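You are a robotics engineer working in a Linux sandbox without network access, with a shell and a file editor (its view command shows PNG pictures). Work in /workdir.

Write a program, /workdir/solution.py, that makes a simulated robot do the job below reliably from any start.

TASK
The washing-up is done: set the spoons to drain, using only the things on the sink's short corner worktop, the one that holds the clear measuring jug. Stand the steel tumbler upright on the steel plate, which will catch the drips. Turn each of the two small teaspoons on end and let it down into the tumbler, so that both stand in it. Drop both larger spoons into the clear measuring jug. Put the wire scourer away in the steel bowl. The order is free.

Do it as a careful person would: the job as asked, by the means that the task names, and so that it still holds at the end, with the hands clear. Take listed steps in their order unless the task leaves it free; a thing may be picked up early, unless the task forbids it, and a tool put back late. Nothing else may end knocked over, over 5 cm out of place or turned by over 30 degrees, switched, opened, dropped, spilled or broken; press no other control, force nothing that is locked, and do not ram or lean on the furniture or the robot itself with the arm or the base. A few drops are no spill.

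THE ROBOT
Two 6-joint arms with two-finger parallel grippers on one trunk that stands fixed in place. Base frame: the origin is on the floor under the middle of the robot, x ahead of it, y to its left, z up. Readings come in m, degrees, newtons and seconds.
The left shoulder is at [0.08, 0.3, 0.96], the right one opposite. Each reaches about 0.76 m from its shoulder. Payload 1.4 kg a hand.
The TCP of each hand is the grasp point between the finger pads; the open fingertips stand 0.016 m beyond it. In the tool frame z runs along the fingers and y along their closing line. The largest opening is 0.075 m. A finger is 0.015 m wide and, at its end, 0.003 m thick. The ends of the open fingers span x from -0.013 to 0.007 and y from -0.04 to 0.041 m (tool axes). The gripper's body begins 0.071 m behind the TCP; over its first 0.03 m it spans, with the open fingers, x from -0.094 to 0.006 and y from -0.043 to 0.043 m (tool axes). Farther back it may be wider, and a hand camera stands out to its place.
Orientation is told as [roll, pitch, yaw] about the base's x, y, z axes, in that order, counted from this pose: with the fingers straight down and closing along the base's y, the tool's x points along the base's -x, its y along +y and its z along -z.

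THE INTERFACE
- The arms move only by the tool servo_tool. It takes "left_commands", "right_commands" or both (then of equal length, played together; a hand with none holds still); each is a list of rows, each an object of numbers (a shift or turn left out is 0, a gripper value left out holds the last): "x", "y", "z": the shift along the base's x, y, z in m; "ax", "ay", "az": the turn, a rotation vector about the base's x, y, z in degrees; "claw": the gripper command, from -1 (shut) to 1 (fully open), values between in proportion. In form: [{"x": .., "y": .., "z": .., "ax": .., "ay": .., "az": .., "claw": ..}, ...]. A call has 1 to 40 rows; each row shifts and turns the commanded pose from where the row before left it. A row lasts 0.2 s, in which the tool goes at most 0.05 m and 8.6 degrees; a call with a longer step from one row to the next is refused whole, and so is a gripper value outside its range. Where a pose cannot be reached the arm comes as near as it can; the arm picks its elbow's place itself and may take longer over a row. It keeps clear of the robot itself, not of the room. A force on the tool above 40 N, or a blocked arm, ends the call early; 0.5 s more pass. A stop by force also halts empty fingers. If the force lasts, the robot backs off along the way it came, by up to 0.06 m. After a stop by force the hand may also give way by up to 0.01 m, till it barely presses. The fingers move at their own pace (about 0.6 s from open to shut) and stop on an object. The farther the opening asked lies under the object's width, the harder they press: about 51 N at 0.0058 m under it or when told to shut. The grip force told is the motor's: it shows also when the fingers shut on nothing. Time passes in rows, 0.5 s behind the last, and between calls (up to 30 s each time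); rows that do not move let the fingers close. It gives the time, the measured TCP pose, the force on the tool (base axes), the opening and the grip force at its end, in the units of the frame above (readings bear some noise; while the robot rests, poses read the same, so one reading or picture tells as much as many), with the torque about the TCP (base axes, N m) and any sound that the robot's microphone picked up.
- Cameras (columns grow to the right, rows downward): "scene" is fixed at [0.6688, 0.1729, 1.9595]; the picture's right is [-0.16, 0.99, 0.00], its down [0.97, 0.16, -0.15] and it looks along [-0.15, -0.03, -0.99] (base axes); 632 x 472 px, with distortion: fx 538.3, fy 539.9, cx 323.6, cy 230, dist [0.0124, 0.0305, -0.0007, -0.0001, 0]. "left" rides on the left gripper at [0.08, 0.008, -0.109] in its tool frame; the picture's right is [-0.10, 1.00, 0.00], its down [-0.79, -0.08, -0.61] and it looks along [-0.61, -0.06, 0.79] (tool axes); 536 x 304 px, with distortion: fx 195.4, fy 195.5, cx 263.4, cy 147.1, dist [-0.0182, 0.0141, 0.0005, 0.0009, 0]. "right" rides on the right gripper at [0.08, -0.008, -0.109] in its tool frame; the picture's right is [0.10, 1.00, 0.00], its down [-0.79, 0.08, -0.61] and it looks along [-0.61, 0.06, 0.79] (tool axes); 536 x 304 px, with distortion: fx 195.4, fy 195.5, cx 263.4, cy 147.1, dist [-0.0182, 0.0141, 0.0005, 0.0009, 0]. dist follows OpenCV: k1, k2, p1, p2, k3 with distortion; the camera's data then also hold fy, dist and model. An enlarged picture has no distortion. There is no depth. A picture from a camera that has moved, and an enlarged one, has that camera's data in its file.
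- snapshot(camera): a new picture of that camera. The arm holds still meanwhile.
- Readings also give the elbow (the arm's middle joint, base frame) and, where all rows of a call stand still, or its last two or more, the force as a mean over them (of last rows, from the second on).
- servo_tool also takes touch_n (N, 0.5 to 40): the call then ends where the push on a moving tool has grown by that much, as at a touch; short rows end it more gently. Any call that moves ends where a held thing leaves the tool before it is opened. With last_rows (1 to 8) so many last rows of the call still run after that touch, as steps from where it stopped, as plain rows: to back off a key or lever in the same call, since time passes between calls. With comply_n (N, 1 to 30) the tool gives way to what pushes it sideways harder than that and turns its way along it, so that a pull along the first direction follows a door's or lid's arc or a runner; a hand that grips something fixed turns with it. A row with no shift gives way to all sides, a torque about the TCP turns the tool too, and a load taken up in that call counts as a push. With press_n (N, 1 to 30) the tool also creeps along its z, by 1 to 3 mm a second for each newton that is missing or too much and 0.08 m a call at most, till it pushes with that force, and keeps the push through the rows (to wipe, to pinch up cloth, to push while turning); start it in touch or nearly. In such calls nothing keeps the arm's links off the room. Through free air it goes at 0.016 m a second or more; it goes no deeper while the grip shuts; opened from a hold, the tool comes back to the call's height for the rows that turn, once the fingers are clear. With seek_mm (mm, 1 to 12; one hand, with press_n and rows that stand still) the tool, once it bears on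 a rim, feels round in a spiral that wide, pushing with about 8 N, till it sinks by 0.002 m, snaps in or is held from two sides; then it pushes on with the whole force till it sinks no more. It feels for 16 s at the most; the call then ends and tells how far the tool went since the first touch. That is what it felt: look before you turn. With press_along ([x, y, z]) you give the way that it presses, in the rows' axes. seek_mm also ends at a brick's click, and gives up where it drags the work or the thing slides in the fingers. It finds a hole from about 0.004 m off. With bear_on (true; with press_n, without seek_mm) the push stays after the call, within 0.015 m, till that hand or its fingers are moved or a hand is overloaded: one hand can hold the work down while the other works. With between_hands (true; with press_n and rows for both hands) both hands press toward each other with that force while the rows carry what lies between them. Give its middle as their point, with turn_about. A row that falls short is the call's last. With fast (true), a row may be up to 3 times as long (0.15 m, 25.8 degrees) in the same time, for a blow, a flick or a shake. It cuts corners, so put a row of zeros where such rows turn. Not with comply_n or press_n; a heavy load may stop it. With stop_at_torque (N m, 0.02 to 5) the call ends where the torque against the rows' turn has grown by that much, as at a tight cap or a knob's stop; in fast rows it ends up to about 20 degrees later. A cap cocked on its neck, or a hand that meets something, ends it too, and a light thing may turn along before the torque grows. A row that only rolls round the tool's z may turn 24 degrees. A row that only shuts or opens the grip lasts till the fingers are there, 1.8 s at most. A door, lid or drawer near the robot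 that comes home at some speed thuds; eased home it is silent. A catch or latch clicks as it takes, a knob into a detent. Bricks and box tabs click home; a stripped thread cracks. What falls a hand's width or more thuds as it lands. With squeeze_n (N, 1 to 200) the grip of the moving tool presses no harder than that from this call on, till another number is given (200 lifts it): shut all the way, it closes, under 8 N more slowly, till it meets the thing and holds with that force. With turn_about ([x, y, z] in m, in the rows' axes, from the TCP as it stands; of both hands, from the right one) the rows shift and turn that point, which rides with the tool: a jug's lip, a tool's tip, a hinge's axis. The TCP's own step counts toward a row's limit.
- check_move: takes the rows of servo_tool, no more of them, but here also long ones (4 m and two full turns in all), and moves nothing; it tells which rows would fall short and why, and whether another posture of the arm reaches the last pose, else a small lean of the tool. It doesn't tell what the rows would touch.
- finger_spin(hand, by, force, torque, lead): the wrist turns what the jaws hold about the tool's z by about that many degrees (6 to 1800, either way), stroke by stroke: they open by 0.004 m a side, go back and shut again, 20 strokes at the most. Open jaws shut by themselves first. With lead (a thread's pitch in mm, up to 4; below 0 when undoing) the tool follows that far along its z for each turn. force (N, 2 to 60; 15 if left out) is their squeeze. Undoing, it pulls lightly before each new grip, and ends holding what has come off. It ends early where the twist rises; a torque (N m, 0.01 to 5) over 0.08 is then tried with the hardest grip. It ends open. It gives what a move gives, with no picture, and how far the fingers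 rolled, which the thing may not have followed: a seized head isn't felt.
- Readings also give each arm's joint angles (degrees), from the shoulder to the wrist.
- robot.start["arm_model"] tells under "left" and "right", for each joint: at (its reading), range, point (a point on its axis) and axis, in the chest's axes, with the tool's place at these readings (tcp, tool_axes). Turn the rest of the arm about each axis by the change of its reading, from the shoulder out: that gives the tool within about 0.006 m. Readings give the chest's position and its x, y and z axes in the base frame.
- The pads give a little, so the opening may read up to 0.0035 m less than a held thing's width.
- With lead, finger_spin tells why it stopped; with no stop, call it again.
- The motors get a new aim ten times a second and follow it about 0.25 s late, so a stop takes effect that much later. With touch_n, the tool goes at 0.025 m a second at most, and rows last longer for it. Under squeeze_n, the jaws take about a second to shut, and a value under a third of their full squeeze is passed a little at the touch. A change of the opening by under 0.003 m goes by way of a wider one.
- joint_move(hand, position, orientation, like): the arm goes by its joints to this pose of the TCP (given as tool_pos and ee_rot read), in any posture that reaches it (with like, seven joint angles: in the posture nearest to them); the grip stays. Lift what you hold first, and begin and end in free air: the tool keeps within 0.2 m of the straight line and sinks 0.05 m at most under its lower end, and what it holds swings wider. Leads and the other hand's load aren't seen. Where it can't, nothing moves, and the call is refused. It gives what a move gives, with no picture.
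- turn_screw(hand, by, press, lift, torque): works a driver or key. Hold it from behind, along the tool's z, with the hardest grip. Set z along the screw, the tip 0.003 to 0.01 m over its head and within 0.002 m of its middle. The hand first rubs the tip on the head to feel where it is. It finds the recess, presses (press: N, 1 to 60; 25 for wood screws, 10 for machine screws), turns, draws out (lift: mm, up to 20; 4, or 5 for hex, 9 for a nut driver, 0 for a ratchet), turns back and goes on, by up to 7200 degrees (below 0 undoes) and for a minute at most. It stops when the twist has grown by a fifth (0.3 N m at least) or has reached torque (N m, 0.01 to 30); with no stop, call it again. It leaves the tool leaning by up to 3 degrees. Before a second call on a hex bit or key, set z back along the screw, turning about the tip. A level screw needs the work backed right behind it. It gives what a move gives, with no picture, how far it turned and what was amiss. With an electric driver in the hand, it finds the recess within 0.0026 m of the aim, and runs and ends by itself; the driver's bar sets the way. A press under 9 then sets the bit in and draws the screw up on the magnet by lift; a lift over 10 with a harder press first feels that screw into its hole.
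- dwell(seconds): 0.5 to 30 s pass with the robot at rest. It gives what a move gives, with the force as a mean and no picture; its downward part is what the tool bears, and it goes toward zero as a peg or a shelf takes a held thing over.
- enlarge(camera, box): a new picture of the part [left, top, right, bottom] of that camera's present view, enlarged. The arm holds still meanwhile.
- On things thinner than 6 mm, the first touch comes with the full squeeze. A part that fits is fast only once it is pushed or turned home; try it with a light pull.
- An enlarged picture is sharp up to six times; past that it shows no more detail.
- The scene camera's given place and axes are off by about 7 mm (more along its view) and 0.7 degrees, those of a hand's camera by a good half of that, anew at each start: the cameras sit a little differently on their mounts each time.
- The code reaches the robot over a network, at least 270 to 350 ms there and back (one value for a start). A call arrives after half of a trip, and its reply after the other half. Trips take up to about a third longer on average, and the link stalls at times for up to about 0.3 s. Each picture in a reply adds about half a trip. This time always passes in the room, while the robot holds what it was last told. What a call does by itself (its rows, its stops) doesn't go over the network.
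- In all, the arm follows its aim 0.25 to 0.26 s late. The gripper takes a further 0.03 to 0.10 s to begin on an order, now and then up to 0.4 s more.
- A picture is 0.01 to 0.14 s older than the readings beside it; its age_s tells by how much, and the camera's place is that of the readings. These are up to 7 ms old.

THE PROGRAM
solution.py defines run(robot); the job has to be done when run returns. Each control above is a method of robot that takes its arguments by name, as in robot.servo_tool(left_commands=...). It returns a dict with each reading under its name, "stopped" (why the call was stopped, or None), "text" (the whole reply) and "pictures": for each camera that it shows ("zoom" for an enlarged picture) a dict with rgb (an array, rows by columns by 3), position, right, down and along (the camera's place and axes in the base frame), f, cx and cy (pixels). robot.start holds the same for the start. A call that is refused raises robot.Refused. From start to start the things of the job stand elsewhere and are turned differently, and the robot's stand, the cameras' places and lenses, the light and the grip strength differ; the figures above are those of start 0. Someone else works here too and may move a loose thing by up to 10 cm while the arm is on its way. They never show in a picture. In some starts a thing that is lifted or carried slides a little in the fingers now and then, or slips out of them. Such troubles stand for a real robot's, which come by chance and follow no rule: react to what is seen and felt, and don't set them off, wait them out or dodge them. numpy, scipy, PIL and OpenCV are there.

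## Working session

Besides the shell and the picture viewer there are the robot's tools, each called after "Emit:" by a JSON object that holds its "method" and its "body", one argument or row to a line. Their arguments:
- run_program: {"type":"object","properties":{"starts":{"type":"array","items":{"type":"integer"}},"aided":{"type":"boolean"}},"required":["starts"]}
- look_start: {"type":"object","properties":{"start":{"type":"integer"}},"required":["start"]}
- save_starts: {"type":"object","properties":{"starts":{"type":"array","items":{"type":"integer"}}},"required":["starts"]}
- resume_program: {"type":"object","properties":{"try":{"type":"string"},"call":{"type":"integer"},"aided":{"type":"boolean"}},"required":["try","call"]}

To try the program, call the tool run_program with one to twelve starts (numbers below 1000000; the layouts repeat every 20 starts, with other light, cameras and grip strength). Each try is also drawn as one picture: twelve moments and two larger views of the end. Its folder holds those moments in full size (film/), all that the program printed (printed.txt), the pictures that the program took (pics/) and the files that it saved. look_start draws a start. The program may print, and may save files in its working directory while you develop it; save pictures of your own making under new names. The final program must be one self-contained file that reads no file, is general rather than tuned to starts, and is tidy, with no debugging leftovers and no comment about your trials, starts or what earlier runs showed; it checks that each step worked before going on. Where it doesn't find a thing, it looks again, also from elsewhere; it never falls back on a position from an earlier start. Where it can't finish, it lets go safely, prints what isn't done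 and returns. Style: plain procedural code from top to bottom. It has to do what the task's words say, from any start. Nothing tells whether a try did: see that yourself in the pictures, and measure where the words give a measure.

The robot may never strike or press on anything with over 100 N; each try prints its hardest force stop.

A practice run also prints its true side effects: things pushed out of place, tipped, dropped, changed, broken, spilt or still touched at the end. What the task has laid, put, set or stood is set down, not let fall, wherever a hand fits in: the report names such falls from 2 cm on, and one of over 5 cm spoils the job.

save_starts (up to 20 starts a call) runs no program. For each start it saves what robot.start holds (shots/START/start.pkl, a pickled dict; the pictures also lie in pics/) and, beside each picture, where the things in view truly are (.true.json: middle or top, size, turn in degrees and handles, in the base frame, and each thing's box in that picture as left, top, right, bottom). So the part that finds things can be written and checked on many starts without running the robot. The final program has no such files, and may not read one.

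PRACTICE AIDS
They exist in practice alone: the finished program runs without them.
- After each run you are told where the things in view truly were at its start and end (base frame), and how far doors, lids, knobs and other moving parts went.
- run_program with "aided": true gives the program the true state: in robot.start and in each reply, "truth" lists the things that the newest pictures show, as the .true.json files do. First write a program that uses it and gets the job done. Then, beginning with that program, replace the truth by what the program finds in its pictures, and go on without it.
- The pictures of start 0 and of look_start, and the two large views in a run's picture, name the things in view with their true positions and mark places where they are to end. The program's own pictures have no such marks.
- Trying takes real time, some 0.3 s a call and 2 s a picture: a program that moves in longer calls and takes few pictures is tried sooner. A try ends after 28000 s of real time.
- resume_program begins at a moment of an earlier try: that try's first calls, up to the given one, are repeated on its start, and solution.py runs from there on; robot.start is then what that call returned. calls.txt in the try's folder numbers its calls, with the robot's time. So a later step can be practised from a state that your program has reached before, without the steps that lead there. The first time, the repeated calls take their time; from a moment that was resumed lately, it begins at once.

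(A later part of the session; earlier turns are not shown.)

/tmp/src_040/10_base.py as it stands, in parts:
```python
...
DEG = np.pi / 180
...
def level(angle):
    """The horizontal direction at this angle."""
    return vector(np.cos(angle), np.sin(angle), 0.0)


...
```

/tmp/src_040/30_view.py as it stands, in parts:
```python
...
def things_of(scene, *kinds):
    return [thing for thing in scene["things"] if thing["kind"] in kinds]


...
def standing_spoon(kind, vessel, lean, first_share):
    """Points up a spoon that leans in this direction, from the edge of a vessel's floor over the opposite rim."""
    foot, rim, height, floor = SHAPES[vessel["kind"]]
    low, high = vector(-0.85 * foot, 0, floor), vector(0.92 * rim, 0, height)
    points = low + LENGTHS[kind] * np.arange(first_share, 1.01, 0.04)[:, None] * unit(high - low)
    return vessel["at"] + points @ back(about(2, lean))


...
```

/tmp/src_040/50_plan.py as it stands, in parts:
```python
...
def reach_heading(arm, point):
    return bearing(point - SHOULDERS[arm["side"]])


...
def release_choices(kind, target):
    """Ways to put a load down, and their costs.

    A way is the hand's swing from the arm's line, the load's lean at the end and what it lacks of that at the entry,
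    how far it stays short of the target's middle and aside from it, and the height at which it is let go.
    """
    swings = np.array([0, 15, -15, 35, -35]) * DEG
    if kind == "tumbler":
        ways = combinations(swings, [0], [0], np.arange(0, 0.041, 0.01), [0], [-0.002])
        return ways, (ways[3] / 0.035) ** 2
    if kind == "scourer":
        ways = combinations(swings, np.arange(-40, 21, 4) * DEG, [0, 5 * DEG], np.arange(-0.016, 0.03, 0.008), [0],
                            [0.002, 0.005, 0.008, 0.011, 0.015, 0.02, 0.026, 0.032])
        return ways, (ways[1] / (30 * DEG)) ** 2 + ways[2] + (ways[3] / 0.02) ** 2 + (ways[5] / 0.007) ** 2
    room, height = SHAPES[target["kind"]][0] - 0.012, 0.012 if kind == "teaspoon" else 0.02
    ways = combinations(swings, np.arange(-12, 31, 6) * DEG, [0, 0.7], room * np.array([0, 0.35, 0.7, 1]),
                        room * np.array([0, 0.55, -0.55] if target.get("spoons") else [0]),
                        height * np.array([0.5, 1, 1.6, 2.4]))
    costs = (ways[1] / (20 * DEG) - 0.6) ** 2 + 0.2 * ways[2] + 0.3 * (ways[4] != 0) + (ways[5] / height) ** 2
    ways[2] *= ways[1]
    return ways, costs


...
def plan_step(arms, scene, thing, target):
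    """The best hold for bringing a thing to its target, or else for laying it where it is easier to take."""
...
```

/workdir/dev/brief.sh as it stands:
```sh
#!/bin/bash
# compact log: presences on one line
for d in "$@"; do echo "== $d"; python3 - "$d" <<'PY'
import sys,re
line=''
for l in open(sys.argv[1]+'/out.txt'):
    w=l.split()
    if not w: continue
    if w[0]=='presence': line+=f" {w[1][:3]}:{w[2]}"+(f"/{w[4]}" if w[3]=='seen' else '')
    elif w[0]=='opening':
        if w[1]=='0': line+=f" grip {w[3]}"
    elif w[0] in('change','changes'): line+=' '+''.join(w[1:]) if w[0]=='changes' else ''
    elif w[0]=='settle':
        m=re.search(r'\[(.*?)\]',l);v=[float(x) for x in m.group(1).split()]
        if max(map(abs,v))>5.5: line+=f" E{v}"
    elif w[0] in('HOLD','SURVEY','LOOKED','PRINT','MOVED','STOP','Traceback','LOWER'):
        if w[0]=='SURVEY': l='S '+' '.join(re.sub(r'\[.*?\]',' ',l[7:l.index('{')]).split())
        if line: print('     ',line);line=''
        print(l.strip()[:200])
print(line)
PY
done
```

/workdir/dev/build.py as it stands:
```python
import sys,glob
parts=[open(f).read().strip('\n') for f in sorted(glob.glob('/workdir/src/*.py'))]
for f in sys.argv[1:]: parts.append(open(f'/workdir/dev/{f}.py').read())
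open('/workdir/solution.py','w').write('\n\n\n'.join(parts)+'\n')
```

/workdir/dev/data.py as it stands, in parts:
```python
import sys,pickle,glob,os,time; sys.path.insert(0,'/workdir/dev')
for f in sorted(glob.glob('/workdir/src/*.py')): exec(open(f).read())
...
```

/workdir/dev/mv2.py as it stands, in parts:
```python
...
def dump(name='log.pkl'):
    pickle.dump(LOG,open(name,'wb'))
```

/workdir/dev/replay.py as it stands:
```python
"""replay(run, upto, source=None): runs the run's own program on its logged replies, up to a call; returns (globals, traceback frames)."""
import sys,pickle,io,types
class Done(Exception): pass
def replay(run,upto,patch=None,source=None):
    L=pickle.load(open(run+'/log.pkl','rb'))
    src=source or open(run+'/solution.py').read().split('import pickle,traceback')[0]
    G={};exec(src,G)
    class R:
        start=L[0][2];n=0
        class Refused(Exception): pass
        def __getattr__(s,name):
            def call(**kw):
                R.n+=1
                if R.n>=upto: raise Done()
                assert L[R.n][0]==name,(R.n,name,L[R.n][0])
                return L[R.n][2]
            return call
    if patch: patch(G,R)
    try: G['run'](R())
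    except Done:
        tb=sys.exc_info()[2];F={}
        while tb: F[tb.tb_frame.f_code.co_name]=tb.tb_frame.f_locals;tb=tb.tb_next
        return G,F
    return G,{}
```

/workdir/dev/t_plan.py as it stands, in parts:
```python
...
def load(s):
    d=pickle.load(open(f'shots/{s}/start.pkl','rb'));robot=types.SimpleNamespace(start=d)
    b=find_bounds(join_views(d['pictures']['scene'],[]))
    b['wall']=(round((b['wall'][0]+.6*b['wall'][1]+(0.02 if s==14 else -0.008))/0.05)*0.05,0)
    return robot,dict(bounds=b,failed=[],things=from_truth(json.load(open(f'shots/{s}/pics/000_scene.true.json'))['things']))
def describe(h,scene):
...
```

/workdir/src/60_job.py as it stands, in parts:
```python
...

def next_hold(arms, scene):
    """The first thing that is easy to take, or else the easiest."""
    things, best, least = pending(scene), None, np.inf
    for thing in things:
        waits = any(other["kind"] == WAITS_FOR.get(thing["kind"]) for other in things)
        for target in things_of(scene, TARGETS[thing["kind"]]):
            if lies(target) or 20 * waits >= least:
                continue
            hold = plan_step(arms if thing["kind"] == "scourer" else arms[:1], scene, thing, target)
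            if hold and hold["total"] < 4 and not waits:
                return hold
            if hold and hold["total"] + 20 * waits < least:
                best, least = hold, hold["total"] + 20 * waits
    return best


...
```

```bash
cd /workdir; export OMP_NUM_THREADS=1 OPENBLAS_NUM_THREADS=1; python3 dev/build.py; cmp solution.py /tmp/final_040.py && echo "tidy build restored"; bash dev/brief.sh runs/041_start198 | tail -22; echo; ls runs/040_start198/pics | grep png | tr '\n' ' ' | sed 's/.png//g'; cat runs/040_start198/pics/324_left.json; ls shots
```

```text
tidy build restored
       spo:0.48/46 spo:0.41/44 spo:0.42/44 spo:0.42/44 grip 0.0377 jug:0.80
LOWER -13/-3 4/-5 -1/3 2/5 -3/2 -3/3 -1/3 -1/7 -1/-0 5/3 -1/1 err [ 2. -1. -1.] gap 15  entry off [-18.   2.   3.] low -0 tilt 102/78 n200 t417.6
S pla 0.92 bow 0.90 jug 0.68 tum 0.88 sco 0.67 tea 0.83 spo 0.74
       [('jug',1361),('tumbler',0)]
HOLD teaspoon left cost 0.7/1.0 beta -10 end -1 lever 0.119 width 0.0288  n213 t432.3
       tea:0.65/52 tea:0.59/54 tea:0.63/52 tea:0.60/54 grip 0.0266 tum:0.90
LOWER 8/-4 -2/9 0/9 -2/9 -3/6 1/10 -2/7 -3/6 -4/6 -2/6 err [ 0.  0. -2.] gap 12  entry off [-2. -0.  2.] low 0 tilt 77/78 n243 t498.2
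S pla 0.92 bow 0.90 jug 0.68 tum 0.78 sco 0.67 spo 0.73
       [('jug',0),('tumbler',677)]
HOLD spoon left cost 0.4/9.9 beta -20 end -1 lever 0.085 width 0.0081 RELAY n256 t512.3
       spo:0.61/57 spo:0.52/59 spo:0.49/57 spo:0.38/53 grip 0.0065
LOWER 1/6 -1/5 -1/3 err [-0.  2. -1.] gap 5  n273 t554.9
S pla 0.92 bow 0.90 jug 0.68 tum 0.78 sco 0.67 spo 0.81
       [('jug',0),('tumbler',0)]
HOLD spoon left cost 0.9/11.2 beta -20 end -1 lever 0.164 width 0.0389  n284 t565.0
       spo:0.49/44 spo:0.50/44 spo:0.51/44 spo:0.42/44 grip 0.0368 E[11.4, -0.6, -1.7] jug:0.78
LOWER 17/3 -5/5 -9/-9 6/8 -4/4 -1/5 -1/5 1/11 9/22 err [-1.  2. 22.] gap 78  entry off [-17.   5.   1.] low -1 tilt 100/79 n315 t640.9
MOVED spoon [806. 125. 906.] tilt 59 from [801. 138. 902.] hand 0.137 n 318 t 644.6
S pla 0.92 bow 0.90 jug 0.68 tum 0.78 sco 0.67
       [('jug',2764),('tumbler',0)]
PRINT The job is done. n328 t655.1


000_left 000_right 000_scene 004_scene 005_zoom 006_zoom 007_zoom 008_zoom 009_zoom 010_zoom 013_zoom 015_zoom 018_left 021_left 024_left 027_left 030_left 032_left 035_scene 036_zoom 037_zoom 038_zoom 039_zoom 040_zoom 041_zoom 044_zoom 046_right 049_right 051_right 055_right 057_scene 058_zoom 059_zoom 060_zoom 061_zoom 062_zoom 063_zoom 067_right 069_right 071_right 074_right 082_scene 083_zoom 084_zoom 085_zoom 086_zoom 087_zoom 088_zoom 092_right 097_scene 098_zoom 099_zoom 100_zoom 101_zoom 102_zoom 103_zoom 106_scene 107_zoom 109_scene 110_zoom 112_scene 113_zoom 116_left 117_scene 118_zoom 120_scene 121_zoom 123_scene 124_zoom 126_scene 127_zoom 136_scene 137_zoom 142_scene 143_zoom 148_scene 149_zoom 150_zoom 151_zoom 152_zoom 153_zoom 154_zoom 158_left 160_left 162_left 164_left 175_scene 176_zoom 184_scene 185_zoom 190_scene 191_zoom 192_zoom 193_zoom 194_zoom 195_zoom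 196_zoom 200_left 202_left 204_left 206_left 214_scene 215_zoom 226_scene 227_zoom 232_scene 233_zoom 234_zoom 235_zoom 236_zoom 237_zoom 238_zoom 241_right 243_right 246_right 248_right 255_scene 256_zoom 262_scene 263_zoom 268_scene 269_zoom 270_zoom 271_zoom 272_zoom 273_zoom 274_zoom 277_left 279_left 282_left 286_left 293_scene 294_zoom 306_scene 307_zoom 315_scene 316_zoom 317_zoom 318_zoom 319_zoom 320_zoom 321_zoom 324_left 326_left 328_left 330_left 346_scene 347_zoom 348_zoom 349_zoom 350_zoom 351_zoom 352_zoom 355_left 357_left 360_left 362_left 374_scene 375_zoom 376_zoom 377_zoom 378_zoom 379_zoom 380_zoom {"position": [0.3656, 0.1918, 1.0091], "right": [0.1193, 0.9921, 0.0385], "down": [0.7417, -0.1148, 0.6608], "along": [0.66, -0.0503, -0.7496], "f": 195.4, "cx": 263.4, "cy": 147.1, "fy": 195.5, "dist": [-0.0182, 0.0141, 0.0005, 0.0009, 0], "model": "radial", "age_s": 0.033}0
1
10
11
12
13
14
15
16
17
18
19
2
3
4
5
6
7
8
9
```

Emit:
{"method": "save_starts", "body": {
  "starts": [198]
}}

```text
shots/198: start.pkl, pics/000_scene.true.json, pics/000_right.true.json, pics/000_left.true.json
```

```bash
cd /workdir; export OMP_NUM_THREADS=1 OPENBLAS_NUM_THREADS=1; grep -n "LOOKED\|SURVEY\|HOLD" runs/041_start198/out.txt | cut -c1-260; cat > /tmp/r198.py <<'E'
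import sys;sys.path.insert(0,'/workdir/dev')
from replay import *
import numpy as np,copy
out=[]
def patch(G,R):
    f=G['next_hold']
    def g(arms,scene):
        out.append((R.n,[{k:copy.deepcopy(v) for k,v in a.items() if k!='robot'} for a in arms],{k:copy.deepcopy(scene[k]) for k in('things','bounds')}))
        return f(arms,scene)
    G['next_hold']=g
G,F=replay('/workdir/runs/041_start198',290,patch)
pickle.dump(out,open('/tmp/s198.pkl','wb'))
np.set_printoptions(precision=3,suppress=True,linewidth=160)
for n,arms,sc in out: print(n,arms[0]['errors'][:7]/G['DEG'],arms[0]['errors'][7:],[t['at'] for t in sc['things'] if t['kind']=='jug'])
E
time python3 /tmp/r198.py
```

```text
1:SURVEY pla[723, 390]0.92 bow[620, -45]0.90 jug[811, 142]0.71 tum[493, 433]0.96 sco[449, -84]0.53 tea[453, 233]0.83 tea[465, 317]0.81 spo[480, 184]0.81 spo[424, 8]0.74 {'spoon': 0, 'teaspoon': 0} {} n9 t6.8
2:SURVEY pla[723, 390]0.92 bow[620, -45]0.89 jug[811, 142]0.70 tum[493, 433]0.96 sco[449, -84]0.53 tea[453, 233]0.83 tea[465, 317]0.81 spo[480, 184]0.81 spo[424, 8]0.74 {'spoon': 0, 'teaspoon': 0} {} n33 t75.6
4:LOOKED left 6 [ 0.4   0.18 -1.2  -5.35 -0.32 -0.56  0.33] 9 9 n33 t75.6
5:SURVEY pla[723, 390]0.92 bow[620, -45]0.89 jug[811, 142]0.71 tum[493, 433]0.96 sco[449, -84]0.53 tea[453, 233]0.83 tea[465, 317]0.81 spo[480, 184]0.81 spo[424, 8]0.73 {'spoon': 0, 'teaspoon': 0} {} n51 t124.5
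7:LOOKED right 4 [-0.23  0.03  0.43  3.01  1.51  2.47  0.12] 9 9 n51 t124.5
8:HOLD scourer right cost 1.0/2.7 beta 70 end -1 lever 0.027 width 0.0380  n51 t124.5
24:SURVEY pla[723, 390]0.92 bow[620, -45]0.90 jug[811, 142]0.71 tum[493, 433]0.96 sco[634, -40]0.67 tea[453, 233]0.83 tea[465, 317]0.81 spo[480, 184]0.81 spo[424, 8]0.73 {'spoon': 0, 'teaspoon': 0} {} n85 t186.0
26:HOLD tumbler left cost 0.1/0.1 beta 25 end -1 lever 0.073 width 0.0660  n85 t186.0
45:SURVEY pla[723, 390]0.92 bow[620, -45]0.90 jug[811, 142]0.71 tum[715, 391]0.92 sco[634, -40]0.67 tea[453, 233]0.83 tea[465, 317]0.82 spo[480, 184]0.81 spo[424, 8]0.73 {'spoon': 0, 'teaspoon': 0} {} n133 t259.6
47:HOLD teaspoon left cost 0.7/2.7 beta -10 end 1 lever 0.092 width 0.0068  n133 t259.6
64:SURVEY pla[723, 390]0.92 bow[620, -45]0.90 jug[811, 142]0.71 tum[715, 391]0.88 sco[634, -40]0.67 tea[453, 233]0.83 spo[480, 184]0.81 spo[424, 8]0.73 {'spoon': 0, 'teaspoon': 1} {'teaspoon': 8} n169 t330.2
66:HOLD spoon left cost 0.9/4.5 beta -20 end -1 lever 0.164 width 0.0389  n169 t330.2
83:SURVEY pla[723, 390]0.92 bow[620, -45]0.90 jug[811, 142]0.68 tum[715, 391]0.88 sco[634, -40]0.67 tea[453, 233]0.83 spo[424, 8]0.74 {'spoon': 1, 'teaspoon': 1} {'teaspoon': 8, 'spoon': 176} n213 t432.3
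85:HOLD teaspoon left cost 0.7/1.0 beta -10 end -1 lever 0.119 width 0.0288  n213 t432.3
102:SURVEY pla[723, 390]0.92 bow[620, -45]0.90 jug[811, 142]0.68 tum[714, 390]0.78 sco[634, -40]0.67 spo[424, 8]0.73 {'spoon': 1, 'teaspoon': 2} {'teaspoon': 12, 'spoon': 176} n256 t512.3
104:HOLD spoon left cost 0.4/9.9 beta -20 end -1 lever 0.085 width 0.0081 RELAY n256 t512.3
119:SURVEY pla[723, 390]0.92 bow[620, -45]0.90 jug[811, 142]0.68 tum[714, 390]0.78 sco[634, -40]0.67 spo[437, 327]0.81 {'spoon': 1, 'teaspoon': 2} {'teaspoon': 12, 'spoon': 176} n284 t565.0
121:HOLD spoon left cost 0.9/11.2 beta -20 end -1 lever 0.164 width 0.0389  n284 t565.0
139:SURVEY pla[723, 390]0.92 bow[620, -45]0.90 jug[812, 142]0.68 tum[714, 390]0.78 sco[634, -40]0.67 {'spoon': 2, 'teaspoon': 2} {'teaspoon': 12, 'spoon': 164} n328 t655.1
33 [ 0.399  0.18  -1.203 -5.351 -0.323 -0.557  0.327] [ 0.002 -0.    -0.005  0.005 -0.009 -0.    -0.023  0.002 -0.005  0.004  0.001  0.004 -0.004] [array([0.811, 0.142, 0.82 ])]
51 [ 0.399  0.18  -1.203 -5.351 -0.323 -0.557  0.327] [ 0.002 -0.    -0.005  0.005 -0.009 -0.    -0.023  0.002 -0.005  0.004  0.001  0.004 -0.004] [array([0.811, 0.142, 0.82 ])]
85 [ 0.399  0.18  -1.203 -5.351 -0.323 -0.557  0.327] [ 0.002 -0.    -0.005  0.005 -0.009 -0.    -0.023  0.002 -0.005  0.004  0.001  0.004 -0.004] [array([0.811, 0.142, 0.82 ])]
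133 [ 0.399  0.18  -1.203 -5.351 -0.323 -0.557  0.327] [ 0.002 -0.    -0.005  0.005 -0.009 -0.    -0.023  0.002 -0.005  0.004  0.001  0.004 -0.004] [array([0.811, 0.142, 0.82 ])]
169 [ 0.441  0.569 -0.249 -6.399 -0.342 -0.482  0.223] [ 0.002  0.    -0.004  0.005 -0.009 -0.    -0.024  0.002  0.004  0.002 -0.002  0.004 -0.009] [array([0.811, 0.142, 0.82 ])]
213 [ 0.348  0.889 -0.469 -6.464 -0.286 -0.68   0.077] [ 0.003  0.    -0.004  0.004 -0.009 -0.    -0.026  0.003  0.006  0.004 -0.002  0.003 -0.01 ] [array([0.811, 0.142, 0.82 ])]
256 [ 0.362  0.835 -0.509 -6.428 -0.289 -0.68   0.066] [ 0.003  0.    -0.004  0.004 -0.009 -0.    -0.026  0.003  0.005  0.004 -0.001  0.003 -0.01 ] [array([0.811, 0.142, 0.82 ])]
284 [ 0.49   0.879 -0.962 -5.665 -0.435 -0.48  -0.01 ] [ 0.002  0.    -0.005  0.003 -0.009 -0.    -0.024  0.002  0.003  0.003 -0.005  0.004 -0.008] [array([0.811, 0.142, 0.82 ])]
real	1m52.407s
user	1m51.086s
sys	0m2.491s
```

```bash
cd /workdir; export OMP_NUM_THREADS=1 OPENBLAS_NUM_THREADS=1; cat > /tmp/d198.py <<'E'
import sys,os;sys.argv,args=sys.argv[:1],sys.argv[1:];__name__='x'
exec(open('dev/t_plan.py').read())
S=pickle.load(open('/tmp/s198.pkl','rb'))
n,arms,sc=S[-1];arm=arms[0];sc['failed']=[]
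jug=things_of(sc,'jug')[0];sp=things_of(sc,'spoon')[0]
print({k:v for k,v in jug.items() if k!='standing'},jug['yaw']/DEG,sp,sc['bounds'],arm['mount'][0])
def show(tag,arm,sc=sc):
    h=plan_step([arm],sc,sp,things_of(sc,'jug')[0]);print(tag,describe(h,sc),flush=True);return h
h=show('as is',arm)
show('no errors',dict(arm,errors=arm['errors']*0))
for name,idx in (('joints 0-2',slice(0,3)),('joint 3',slice(3,4)),('tool',slice(7,13)),('view shift',slice(13,16)),('view tilt',slice(16,19)),('scale',slice(19,20))):
    e=arm['errors'].copy();e[idx]=0;show('without '+name,dict(arm,errors=e))
for lean in (-12,80,120,145,160,176,200,240):
    jug['standing']=standing_spoon('spoon',jug,lean*DEG,0.);show(f'lean {lean}',arm)
E
python3 /tmp/d198.py
```

```text
{'kind': 'jug', 'at': array([0.811, 0.142, 0.82 ]), 'yaw': np.float64(4.328416544945937), 'score': 0.6801951889244457, 'scale': np.float64(0.997), 'spoons': True} 248.0 {'kind': 'spoon', 'at': array([0.437, 0.327, 0.82 ]), 'yaw': array(0.017), 'face_down': False, 'score': 0.8052532942905115} {'wall': (np.float64(0.5000000000000001), np.float64(0.0050000000000000044)), 'front': (np.float64(0.3300000000000002), np.float64(6.938893903907228e-18)), 'sink': (np.float64(-0.1359999999999999), np.float64(6.938893903907228e-18))} [ 0.073  0.007 -0.099]
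as is spo l c0.9/11.2 b-20 e-1 l16 g0 o-13,-0 L-12 p-32>-32 f10 E25>51
no errors spo l c0.6/3.8 b-10 e-1 l16 g0 o-0,-20 L-12 p-22>-22 f10 E50>66
without joints 0-2 spo l c0.9/13.4 b-20 e-1 l16 g0 o-25,-0 L-12 p-32>-32 f48 E31>60
without joint 3 spo l c0.9/11.2 b-20 e-1 l16 g0 o-13,-0 L-12 p-32>-32 f10 E25>51
without tool spo l c0.9/8.0 b-20 e-1 l16 g0 o-13,-0 L-12 p-32>-32 f10 E31>52
without view shift spo l c0.6/3.9 b-10 e-1 l16 g0 o-0,-20 L-12 p-22>-22 f10 E44>65
without view tilt spo l c0.9/9.7 b-20 e-1 l16 g0 o-13,-0 L-12 p-32>-32 f10 E27>52
without scale spo l c0.9/8.2 b-20 e-1 l16 g0 o-13,-0 L-12 p-32>-32 f10 E31>53
lean -12 spo l c0.9/11.0 b-20 e-1 l16 g0 o-13,-0 L-12 p-32>-32 f10 E25>51
lean 80 spo l c0.9/9.4 b-20 e-1 l16 g0 o-13,-0 L-12 p-32>-32 f10 E25>51
lean 120 spo l c0.9/10.6 b-20 e-1 l16 g0 o-13,-0 L-12 p-32>-32 f10 E25>51
lean 145 spo l c0.9/11.0 b-20 e-1 l16 g0 o-13,-0 L-12 p-32>-32 f10 E25>51
lean 160 spo l c0.9/11.2 b-20 e-1 l16 g0 o-13,-0 L-12 p-32>-32 f10 E25>51
lean 176 spo l c0.9/11.2 b-20 e-1 l16 g0 o-13,-0 L-12 p-32>-32 f10 E25>51
lean 200 spo l c0.9/11.1 b-20 e-1 l16 g0 o-13,-0 L-12 p-32>-32 f10 E25>51
lean 240 spo l c0.9/9.6 b-20 e-1 l16 g0 o-13,-0 L-12 p-32>-32 f10 E25>51
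```

```bash
cd /workdir; export OMP_NUM_THREADS=1 OPENBLAS_NUM_THREADS=1; cat > dev/t_far2.py <<'E'
import sys,os;sys.argv,args=sys.argv[:1],sys.argv[1:];__name__='x'
exec(open('dev/t_plan.py').read())
if os.environ.get('PATCH'): exec(open(os.environ['PATCH']).read())
S=pickle.load(open('/tmp/s198.pkl','rb'))
n,arms,sc=S[-1];arm=arms[0];sc['failed']=[]
jug=things_of(sc,'jug')[0];sp=things_of(sc,'spoon')[0];at=jug['at'].copy();hd=reach_heading(arm,at)
for yaw in map(float,args):
  for far in (-0.03,-0.01,0,0.005,0.01,0.02,0.03,0.04,0.05):
    for lean in (None,-12,145,176):
        jug['at']=at+far*level(hd);jug['spoons']=lean is not None;jug.pop('standing',None);sp['yaw']=yaw*DEG
        if lean is not None: jug['standing']=standing_spoon('spoon',jug,lean*DEG,0.)
        t0=time.time();h=plan_step([arm],sc,sp,jug);print(f'yaw {yaw} far {far} lean {lean}',describe(h,sc)[6:],'%.1fs'%(time.time()-t0),flush=True)
E
(python3 dev/t_far2.py 0 > /tmp/o1 2>&1 & python3 dev/t_far2.py 180 > /tmp/o2 2>&1; wait); cat /tmp/o1 /tmp/o2
```

```text
yaw 0.0 far -0.03 lean None c0.7/1.9 b-10 e-1 l16 g0 o-13,-0 L-6 p-16>-16 f10 E43>68 0.7s
yaw 0.0 far -0.03 lean -12 c0.9/3.7 b-20 e-1 l16 g0 o-13,-20 L-6 p-26>-26 f10 E41>65 2.3s
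yaw 0.0 far -0.03 lean 145 c0.7/4.7 b-10 e-1 l16 g0 o5,19 L-12 p-22>-22 f10 E39>58 2.6s
yaw 0.0 far -0.03 lean 176 c0.7/3.9 b-10 e-1 l16 g0 o-0,-20 L-12 p-22>-22 f10 E50>68 3.4s
yaw 0.0 far -0.01 lean None c0.7/2.8 b-10 e-1 l16 g0 o0,0 L-12 p-22>-22 f10 E42>57 0.8s
yaw 0.0 far -0.01 lean -12 c0.9/5.3 b-20 e-1 l16 g0 o0,-20 L-12 p-32>-32 f10 E35>49 2.0s
yaw 0.0 far -0.01 lean 145 c0.9/6.4 b-20 e-1 l16 g0 o-13,0 L-12 p-32>-32 f10 E39>58 2.0s
yaw 0.0 far -0.01 lean 176 c0.7/6.1 b-10 e-1 l16 g0 o-0,-20 L-12 p-22>-22 f10 E31>57 2.0s
yaw 0.0 far 0 lean None c0.9/4.7 b-20 e-1 l16 g0 o0,0 L-12 p-32>-32 f10 E31>41 0.8s
yaw 0.0 far 0 lean -12 c0.9/11.0 b-20 e-1 l16 g0 o-13,-0 L-12 p-32>-32 f10 E25>51 1.6s
yaw 0.0 far 0 lean 145 c0.9/11.0 b-20 e-1 l16 g0 o-13,-0 L-12 p-32>-32 f10 E25>51 1.4s
yaw 0.0 far 0 lean 176 c0.9/11.2 b-20 e-1 l16 g0 o-13,-0 L-12 p-32>-32 f10 E25>51 1.1s
yaw 0.0 far 0.005 lean None c0.9/7.0 b-20 e-1 l16 g0 o-13,0 L-12 p-32>-32 f10 E29>48 0.5s
yaw 0.0 far 0.005 lean -12  1.2s
yaw 0.0 far 0.005 lean 145  1.4s
yaw 0.0 far 0.005 lean 176  1.4s
yaw 0.0 far 0.01 lean None c0.9/14.7 b-20 e-1 l16 g0 o-25,-0 L-12 p-32>-32 f48 E27>55 0.7s
yaw 0.0 far 0.01 lean -12  1.4s
yaw 0.0 far 0.01 lean 145  1.4s
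yaw 0.0 far 0.01 lean 176  1.4s
yaw 0.0 far 0.02 lean None  0.6s
yaw 0.0 far 0.02 lean -12  0.9s
yaw 0.0 far 0.02 lean 145  0.8s
yaw 0.0 far 0.02 lean 176  0.9s
yaw 0.0 far 0.03 lean None  0.4s
yaw 0.0 far 0.03 lean -12  0.9s
yaw 0.0 far 0.03 lean 145  0.9s
yaw 0.0 far 0.03 lean 176  1.0s
yaw 0.0 far 0.04 lean None  0.5s
yaw 0.0 far 0.04 lean -12  1.0s
yaw 0.0 far 0.04 lean 145  1.2s
yaw 0.0 far 0.04 lean 176  1.2s
yaw 0.0 far 0.05 lean None  0.6s
yaw 0.0 far 0.05 lean -12  1.3s
yaw 0.0 far 0.05 lean 145  1.0s
yaw 0.0 far 0.05 lean 176  1.2s
yaw 180.0 far -0.03 lean None c1.6/3.8 b-20 e1 l15 g0 o-25,-0 L-6 p-26>-26 f20 E50>69 1.6s
yaw 180.0 far -0.03 lean -12 c1.6/5.1 b-20 e1 l15 g0 o-25,-0 L-6 p-26>-26 f10 E43>68 5.3s
yaw 180.0 far -0.03 lean 145 c0.6/6.0 b-20 e1 l14 g0 o-25,-0 L-6 p-26>-26 f20 E45>68 5.5s
yaw 180.0 far -0.03 lean 176 c0.6/5.8 b-20 e1 l14 g0 o-25,-0 L-6 p-26>-26 f20 E45>68 5.3s
yaw 180.0 far -0.01 lean None c1.6/4.6 b-20 e1 l15 g0 o-13,-0 L-12 p-32>-32 f20 E42>53 0.8s
yaw 180.0 far -0.01 lean -12 c0.6/7.3 b-20 e1 l14 g0 o-25,-0 L-12 p-32>-32 f20 E39>59 2.1s
yaw 180.0 far -0.01 lean 145 c0.6/7.3 b-20 e1 l14 g0 o-25,-0 L-12 p-32>-32 f20 E39>59 3.1s
yaw 180.0 far -0.01 lean 176 c0.6/7.3 b-20 e1 l14 g0 o-25,-0 L-12 p-32>-32 f20 E39>59 3.1s
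yaw 180.0 far 0 lean None c2.0/6.6 b-10 e1 l15 g0 o-13,-0 L-12 p-22>-22 f20 E32>55 0.9s
yaw 180.0 far 0 lean -12 c0.1/11.1 b-10 e1 l12 g0 o-25,-0 L-12 p-22>-22 f32 E27>59 2.0s
yaw 180.0 far 0 lean 145 c0.1/11.2 b-10 e1 l12 g0 o-25,-0 L-12 p-22>-22 f32 E27>59 2.0s
yaw 180.0 far 0 lean 176 c0.1/11.5 b-10 e1 l12 g0 o-25,-0 L-12 p-22>-22 f32 E27>59 1.8s
yaw 180.0 far 0.005 lean None c0.7/8.9 b-10 e1 l14 g0 o-25,-0 L-12 p-22>-22 f20 E31>58 0.8s
yaw 180.0 far 0.005 lean -12  1.6s
yaw 180.0 far 0.005 lean 145  1.8s
yaw 180.0 far 0.005 lean 176  2.1s
yaw 180.0 far 0.01 lean None c0.1/15.3 b-10 e1 l11 g0 o-25,-0 L-12 p-22>-22 f48 E24>52 1.0s
yaw 180.0 far 0.01 lean -12  1.9s
yaw 180.0 far 0.01 lean 145  1.8s
yaw 180.0 far 0.01 lean 176  1.7s
yaw 180.0 far 0.02 lean None  0.7s
yaw 180.0 far 0.02 lean -12  2.4s
yaw 180.0 far 0.02 lean 145  2.4s
yaw 180.0 far 0.02 lean 176  2.4s
yaw 180.0 far 0.03 lean None  1.1s
yaw 180.0 far 0.03 lean -12  1.9s
yaw 180.0 far 0.03 lean 145  2.1s
yaw 180.0 far 0.03 lean 176  1.6s
yaw 180.0 far 0.04 lean None  0.7s
yaw 180.0 far 0.04 lean -12  1.6s
yaw 180.0 far 0.04 lean 145  1.6s
yaw 180.0 far 0.04 lean 176  1.7s
yaw 180.0 far 0.05 lean None  0.8s
yaw 180.0 far 0.05 lean -12  1.6s
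yaw 180.0 far 0.05 lean 145  1.7s
yaw 180.0 far 0.05 lean 176  1.8s
```

```bash
cd /workdir; export OMP_NUM_THREADS=1 OPENBLAS_NUM_THREADS=1; grep -h -B2 "LOWER.*entry off" runs/03[38]*/out.txt >/dev/null; for d in runs/033* runs/038* runs/041*; do awk -v d=${d##*_} '/^HOLD/{k=$2;e=$9} /^LOOKED left/{w=$0; sub(/\].*/,"",w); sub(/.*\[/,"",w); split(w,a," "); s=a[4]} /^LOWER.*entry off/ && k=="spoon"{x=$0; sub(/.*entry off/,"",x); sub(/ n[0-9].*/,"",x); print d, "wrist", s, "end", e, x}' $d/out.txt; done | head -50
cat > /tmp/p1.py <<'E'
import inspect
_src=open('/workdir/src/50_plan.py').read()
_src=_src.replace("np.arange(-12, 31, 6) * DEG, [0, 0.7], room * np.array([0, 0.35, 0.7, 1]),","np.arange(-30, 31, 6) * DEG, [0, 0.7], room * np.array([-0.7,-0.35,0, 0.35, 0.7, 1]),")
exec(_src)
E
(PATCH=/tmp/p1.py python3 dev/t_far2.py 0 > /tmp/o1 2>&1 & PATCH=/tmp/p1.py python3 dev/t_far2.py 180 > /tmp/o2 2>&1; wait); cat /tmp/o1 /tmp/o2
```

```text
start110 wrist 2.1 end -1  [-5. -1. -2.] low -3 tilt 85/86
start110 wrist 2.1 end 1  [-3. -3. -6.] low -7 tilt 84/83
start111 wrist -0.92 end 1  [ 1. -2.  3.] low -0 tilt 71/71
start111 wrist -0.92 end 1  [-1. -3. -4.] low -5 tilt 77/77
start118 wrist -5.58 end -1  [-13.   1.   1.] low -1 tilt 101/79
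start118 wrist -5.58 end -1  [-17.   5.  -2.] low -4 tilt 101/79
start118 wrist -5.58 end -1  [17. -2.  0.] low -10 tilt 3/1
start118 wrist -5.58 end -1  [-7.  3.  1.] low -2 tilt 101/78
start137 wrist -1.63 end -1  [-3. -1.  2.] low 1 tilt 96/83
start137 wrist -1.63 end 1  [-2. -0. -0.] low -1 tilt 90/90
start137 wrist -1.63 end 1  [-1. -2.  2.] low -5 tilt 1/0
start137 wrist -1.63 end 1  [-3.  0.  1.] low 1 tilt 90/89
start137 wrist -1.63 end 1  [-0. -8.  3.] low -5 tilt 1/0
start137 wrist -1.63 end 1  [-4.  0.  1.] low 0 tilt 85/85
start137 wrist -1.63 end 1  [-0. -4.  3.] low -5 tilt 1/0
start137 wrist -1.63 end 1  [-3. -0.  0.] low -0 tilt 88/87
start137 wrist -1.63 end 1  [-0. -0.  3.] low -6 tilt 2/0
start137 wrist -1.63 end 1  [-4.  0.  1.] low 0 tilt 89/89
start137 wrist -1.63 end 1  [-3. -2.  2.] low -7 tilt 1/0
start137 wrist -1.63 end 1  [-4.  1.  2.] low 1 tilt 90/90
start137 wrist -1.63 end 1  [-1. -2.  3.] low -4 tilt 1/0
start137 wrist -1.63 end 1  [-3.  1.  2.] low 1 tilt 89/88
start149 wrist 5. end -1  [-1. -4.  7.] low 6 tilt 84/84
start149 wrist 5. end -1  [-5.  0.  7.] low 6 tilt 82/86
start162 wrist 3.36 end -1  [-2.  3.  2.] low 1 tilt 89/89
start162 wrist 3.36 end -1  [-5.  0.  2.] low -0 tilt 95/84
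start167 wrist 2.59 end -1  [-3.  2. -1.] low -2 tilt 86/87
start167 wrist 2.59 end -1  [-4. -2. -1.] low -2 tilt 89/89
start168 wrist -1.61 end -1  [ 1. -1. -2.] low -5 tilt 77/77
start168 wrist -1.61 end 1  [-0. -2. -4.] low -5 tilt 78/78
start169 wrist 5.83 end -1  [-4. -4.  3.] low 3 tilt 85/86
start169 wrist 5.83 end -1  [-5.  2.  3.] low 4 tilt 87/87
start179 wrist -1.7 end -1  [1. 2. 0.] low -3 tilt 77/77
start179 wrist -1.7 end 1  [ 1. -1.  4.] low 3 tilt 84/84
start110 wrist 2.18 end 1  [-4. -1. -5.] low -6 tilt 85/85
start110 wrist 2.18 end -1  [-3. -1. -2.] low -3 tilt 88/89
start118 wrist -5.56 end -1  [-12.   2.   2.] low 0 tilt 101/79
start118 wrist -5.56 end -1  [-20.   6.  -1.] low -3 tilt 101/79
start122 wrist 3.54 end -1  [-5. -1. -0.] low -1 tilt 87/88
start122 wrist 3.54 end -1  [-3.  2. -4.] low -5 tilt 90/89
start137 wrist -1.35 end 1  [-2. -0. -1.] low -1 tilt 90/89
start137 wrist -1.35 end -1  [-4. -0.  1.] low 1 tilt 89/90
start138 wrist -5.73 end -1  [-13.   1.  -5.] low -7 tilt 101/79
start138 wrist -5.73 end -1  [-22.   4.  -6.] low -9 tilt 102/78
start157 wrist -1.73 end 1  [-2.  0. -1.] low -2 tilt 90/89
start157 wrist -1.73 end -1  [-3.  0.  2.] low 0 tilt 97/83
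start163 wrist 0.05 end 1  [2. 1. 6.] low 5 tilt 83/83
start163 wrist 0.05 end 1  [ 1. -2.  4.] low 3 tilt 86/85
start166 wrist 1.17 end -1  [-2. -1.  2.] low 0 tilt 78/78
start166 wrist 1.17 end -1  [1. 3. 2.] low -0 tilt 78/79
yaw 0.0 far -0.03 lean None c0.7/1.9 b-10 e-1 l16 g0 o-13,-0 L-6 p-16>-16 f10 E43>68 1.5s
yaw 0.0 far -0.03 lean -12 c0.9/3.7 b-20 e-1 l16 g0 o-13,-20 L-6 p-26>-26 f10 E41>65 5.6s
yaw 0.0 far -0.03 lean 145 c0.7/4.2 b-10 e-1 l16 g0 o13,20 L-12 p-22>-22 f20 E47>61 4.6s
yaw 0.0 far -0.03 lean 176 c0.7/3.9 b-10 e-1 l16 g0 o-0,-20 L-12 p-22>-22 f10 E50>68 4.8s
yaw 0.0 far -0.01 lean None c0.7/2.8 b-10 e-1 l16 g0 o0,0 L-12 p-22>-22 f10 E42>57 1.0s
yaw 0.0 far -0.01 lean -12 c0.9/5.3 b-20 e-1 l16 g0 o0,-20 L-12 p-32>-32 f10 E35>49 3.7s
yaw 0.0 far -0.01 lean 145 c0.7/5.9 b-10 e-1 l16 g0 o25,20 L-18 p-28>-28 f32 E44>45 3.9s
yaw 0.0 far -0.01 lean 176 c0.7/5.0 b-10 e-1 l16 g0 o13,-20 L-18 p-28>-28 f20 E47>55 3.8s
yaw 0.0 far 0 lean None c0.7/4.0 b-10 e-1 l16 g0 o13,0 L-18 p-28>-28 f20 E45>47 1.2s
yaw 0.0 far 0 lean -12 c0.7/6.1 b-10 e-1 l16 g0 o13,-20 L-18 p-28>-28 f20 E38>47 3.0s
yaw 0.0 far 0 lean 145 c0.7/6.5 b-10 e-1 l16 g0 o0,0 L-18 p-28>-28 f10 E42>56 2.6s
yaw 0.0 far 0 lean 176 c0.7/5.7 b-10 e-1 l16 g0 o13,-20 L-18 p-28>-28 f20 E38>47 3.1s
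yaw 0.0 far 0.005 lean None c0.7/4.3 b-10 e-1 l16 g0 o13,0 L-18 p-28>-28 f20 E41>43 1.2s
yaw 0.0 far 0.005 lean -12 c0.7/7.0 b-10 e-1 l16 g0 o0,0 L-18 p-28>-28 f10 E37>52 2.5s
yaw 0.0 far 0.005 lean 145 c0.7/7.1 b-10 e-1 l16 g0 o0,0 L-18 p-28>-28 f10 E37>52 2.2s
yaw 0.0 far 0.005 lean 176 c0.7/6.8 b-10 e-1 l16 g0 o13,-20 L-18 p-28>-28 f20 E32>43 2.2s
yaw 0.0 far 0.01 lean None c0.7/5.0 b-10 e-1 l16 g0 o13,0 L-18 p-28>-28 f20 E35>38 0.9s
yaw 0.0 far 0.01 lean -12 c0.7/8.2 b-10 e-1 l16 g0 o13,0 L-24 p-34>-34 f20 E43>42 2.2s
yaw 0.0 far 0.01 lean 145 c0.7/8.1 b-10 e-1 l16 g0 o13,0 L-24 p-34>-34 f20 E43>42 2.2s
yaw 0.0 far 0.01 lean 176 c0.7/8.5 b-10 e-1 l16 g0 o13,0 L-24 p-34>-34 f10 E43>41 2.3s
yaw 0.0 far 0.02 lean None c0.7/8.9 b-10 e-1 l16 g0 o13,0 L-24 p-34>-34 f32 E39>32 0.8s
yaw 0.0 far 0.02 lean -12 c0.7/10.2 b-10 e-1 l16 g0 o13,0 L-24 p-34>-34 f20 E31>30 2.1s
yaw 0.0 far 0.02 lean 145 c0.7/10.2 b-10 e-1 l16 g0 o13,0 L-24 p-34>-34 f20 E31>30 2.3s
yaw 0.0 far 0.02 lean 176 c0.7/10.8 b-10 e-1 l16 g0 o13,0 L-24 p-34>-34 f20 E31>30 2.8s
yaw 0.0 far 0.03 lean None c0.7/14.0 b-10 e-1 l16 g0 o0,0 L-24 p-34>-34 f48 E31>37 1.3s
yaw 0.0 far 0.03 lean -12  2.3s
yaw 0.0 far 0.03 lean 145  1.8s
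yaw 0.0 far 0.03 lean 176  2.2s
yaw 0.0 far 0.04 lean None  1.0s
yaw 0.0 far 0.04 lean -12  1.8s
yaw 0.0 far 0.04 lean 145  1.9s
yaw 0.0 far 0.04 lean 176  1.9s
yaw 0.0 far 0.05 lean None  0.9s
yaw 0.0 far 0.05 lean -12  1.8s
yaw 0.0 far 0.05 lean 145  2.6s
yaw 0.0 far 0.05 lean 176  2.3s
yaw 180.0 far -0.03 lean None c1.6/3.8 b-20 e1 l15 g0 o-25,-0 L-6 p-26>-26 f20 E50>69 2.0s
yaw 180.0 far -0.03 lean -12 c1.6/5.1 b-20 e1 l15 g0 o-25,-0 L-6 p-26>-26 f10 E43>68 9.1s
yaw 180.0 far -0.03 lean 145 c0.6/6.0 b-20 e1 l14 g0 o-25,-0 L-6 p-26>-26 f20 E45>68 7.9s
yaw 180.0 far -0.03 lean 176 c0.6/5.8 b-20 e1 l14 g0 o-25,-0 L-6 p-26>-26 f20 E45>68 8.2s
yaw 180.0 far -0.01 lean None c1.6/4.6 b-20 e1 l15 g0 o-13,-0 L-12 p-32>-32 f20 E42>53 2.0s
yaw 180.0 far -0.01 lean -12 c0.6/7.3 b-20 e1 l14 g0 o-25,-0 L-12 p-32>-32 f20 E39>59 5.8s
yaw 180.0 far -0.01 lean 145 c0.6/7.3 b-20 e1 l14 g0 o-25,-0 L-12 p-32>-32 f20 E39>59 4.6s
yaw 180.0 far -0.01 lean 176 c0.6/7.3 b-20 e1 l14 g0 o-25,-0 L-12 p-32>-32 f20 E39>59 5.4s
yaw 180.0 far 0 lean None c2.0/6.6 b-10 e1 l15 g0 o-13,-0 L-12 p-22>-22 f20 E32>55 1.5s
yaw 180.0 far 0 lean -12 c2.0/8.1 b-10 e1 l15 g0 o-13,-0 L-18 p-28>-28 f20 E42>59 4.1s
yaw 180.0 far 0 lean 145 c0.7/8.3 b-10 e1 l14 g0 o-13,-0 L-18 p-28>-28 f32 E41>57 5.7s
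yaw 180.0 far 0 lean 176 c2.0/8.7 b-10 e1 l15 g0 o-13,-0 L-18 p-28>-28 f10 E42>59 4.7s
yaw 180.0 far 0.005 lean None c2.0/7.2 b-10 e1 l15 g0 o0,0 L-18 p-28>-28 f32 E40>48 1.7s
yaw 180.0 far 0.005 lean -12 c2.0/8.7 b-10 e1 l15 g0 o-13,-0 L-18 p-28>-28 f20 E37>56 4.1s
yaw 180.0 far 0.005 lean 145 c0.7/9.0 b-10 e1 l14 g0 o-13,-0 L-18 p-28>-28 f32 E36>54 4.1s
yaw 180.0 far 0.005 lean 176 c2.0/9.3 b-10 e1 l15 g0 o-13,-0 L-18 p-28>-28 f10 E37>56 4.2s
yaw 180.0 far 0.01 lean None c0.7/7.9 b-10 e1 l14 g0 o-13,-0 L-18 p-28>-28 f32 E38>51 1.4s
yaw 180.0 far 0.01 lean -12 c2.0/9.4 b-10 e1 l15 g0 o0,0 L-24 p-34>-34 f20 E41>45 4.3s
yaw 180.0 far 0.01 lean 145 c2.0/9.4 b-10 e1 l15 g0 o0,0 L-24 p-34>-34 f20 E41>45 4.7s
yaw 180.0 far 0.01 lean 176 c2.0/9.7 b-10 e1 l15 g0 o0,0 L-24 p-34>-34 f20 E41>45 4.2s
yaw 180.0 far 0.02 lean None c2.0/10.0 b-10 e1 l15 g0 o0,0 L-24 p-34>-34 f32 E36>37 1.9s
yaw 180.0 far 0.02 lean -12 c2.0/12.1 b-10 e1 l15 g0 o0,0 L-24 p-34>-34 f20 E28>35 3.6s
yaw 180.0 far 0.02 lean 145 c2.0/12.1 b-10 e1 l15 g0 o0,0 L-24 p-34>-34 f20 E28>35 3.8s
yaw 180.0 far 0.02 lean 176 c2.0/12.3 b-10 e1 l15 g0 o0,0 L-24 p-34>-34 f20 E28>35 3.4s
yaw 180.0 far 0.03 lean None  1.1s
yaw 180.0 far 0.03 lean -12  3.2s
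yaw 180.0 far 0.03 lean 145  3.2s
yaw 180.0 far 0.03 lean 176  4.5s
yaw 180.0 far 0.04 lean None  1.1s
yaw 180.0 far 0.04 lean -12  3.3s
yaw 180.0 far 0.04 lean 145  4.2s
yaw 180.0 far 0.04 lean 176  3.0s
yaw 180.0 far 0.05 lean None  1.1s
yaw 180.0 far 0.05 lean -12  3.0s
yaw 180.0 far 0.05 lean 145  2.9s
yaw 180.0 far 0.05 lean 176  2.9s
```

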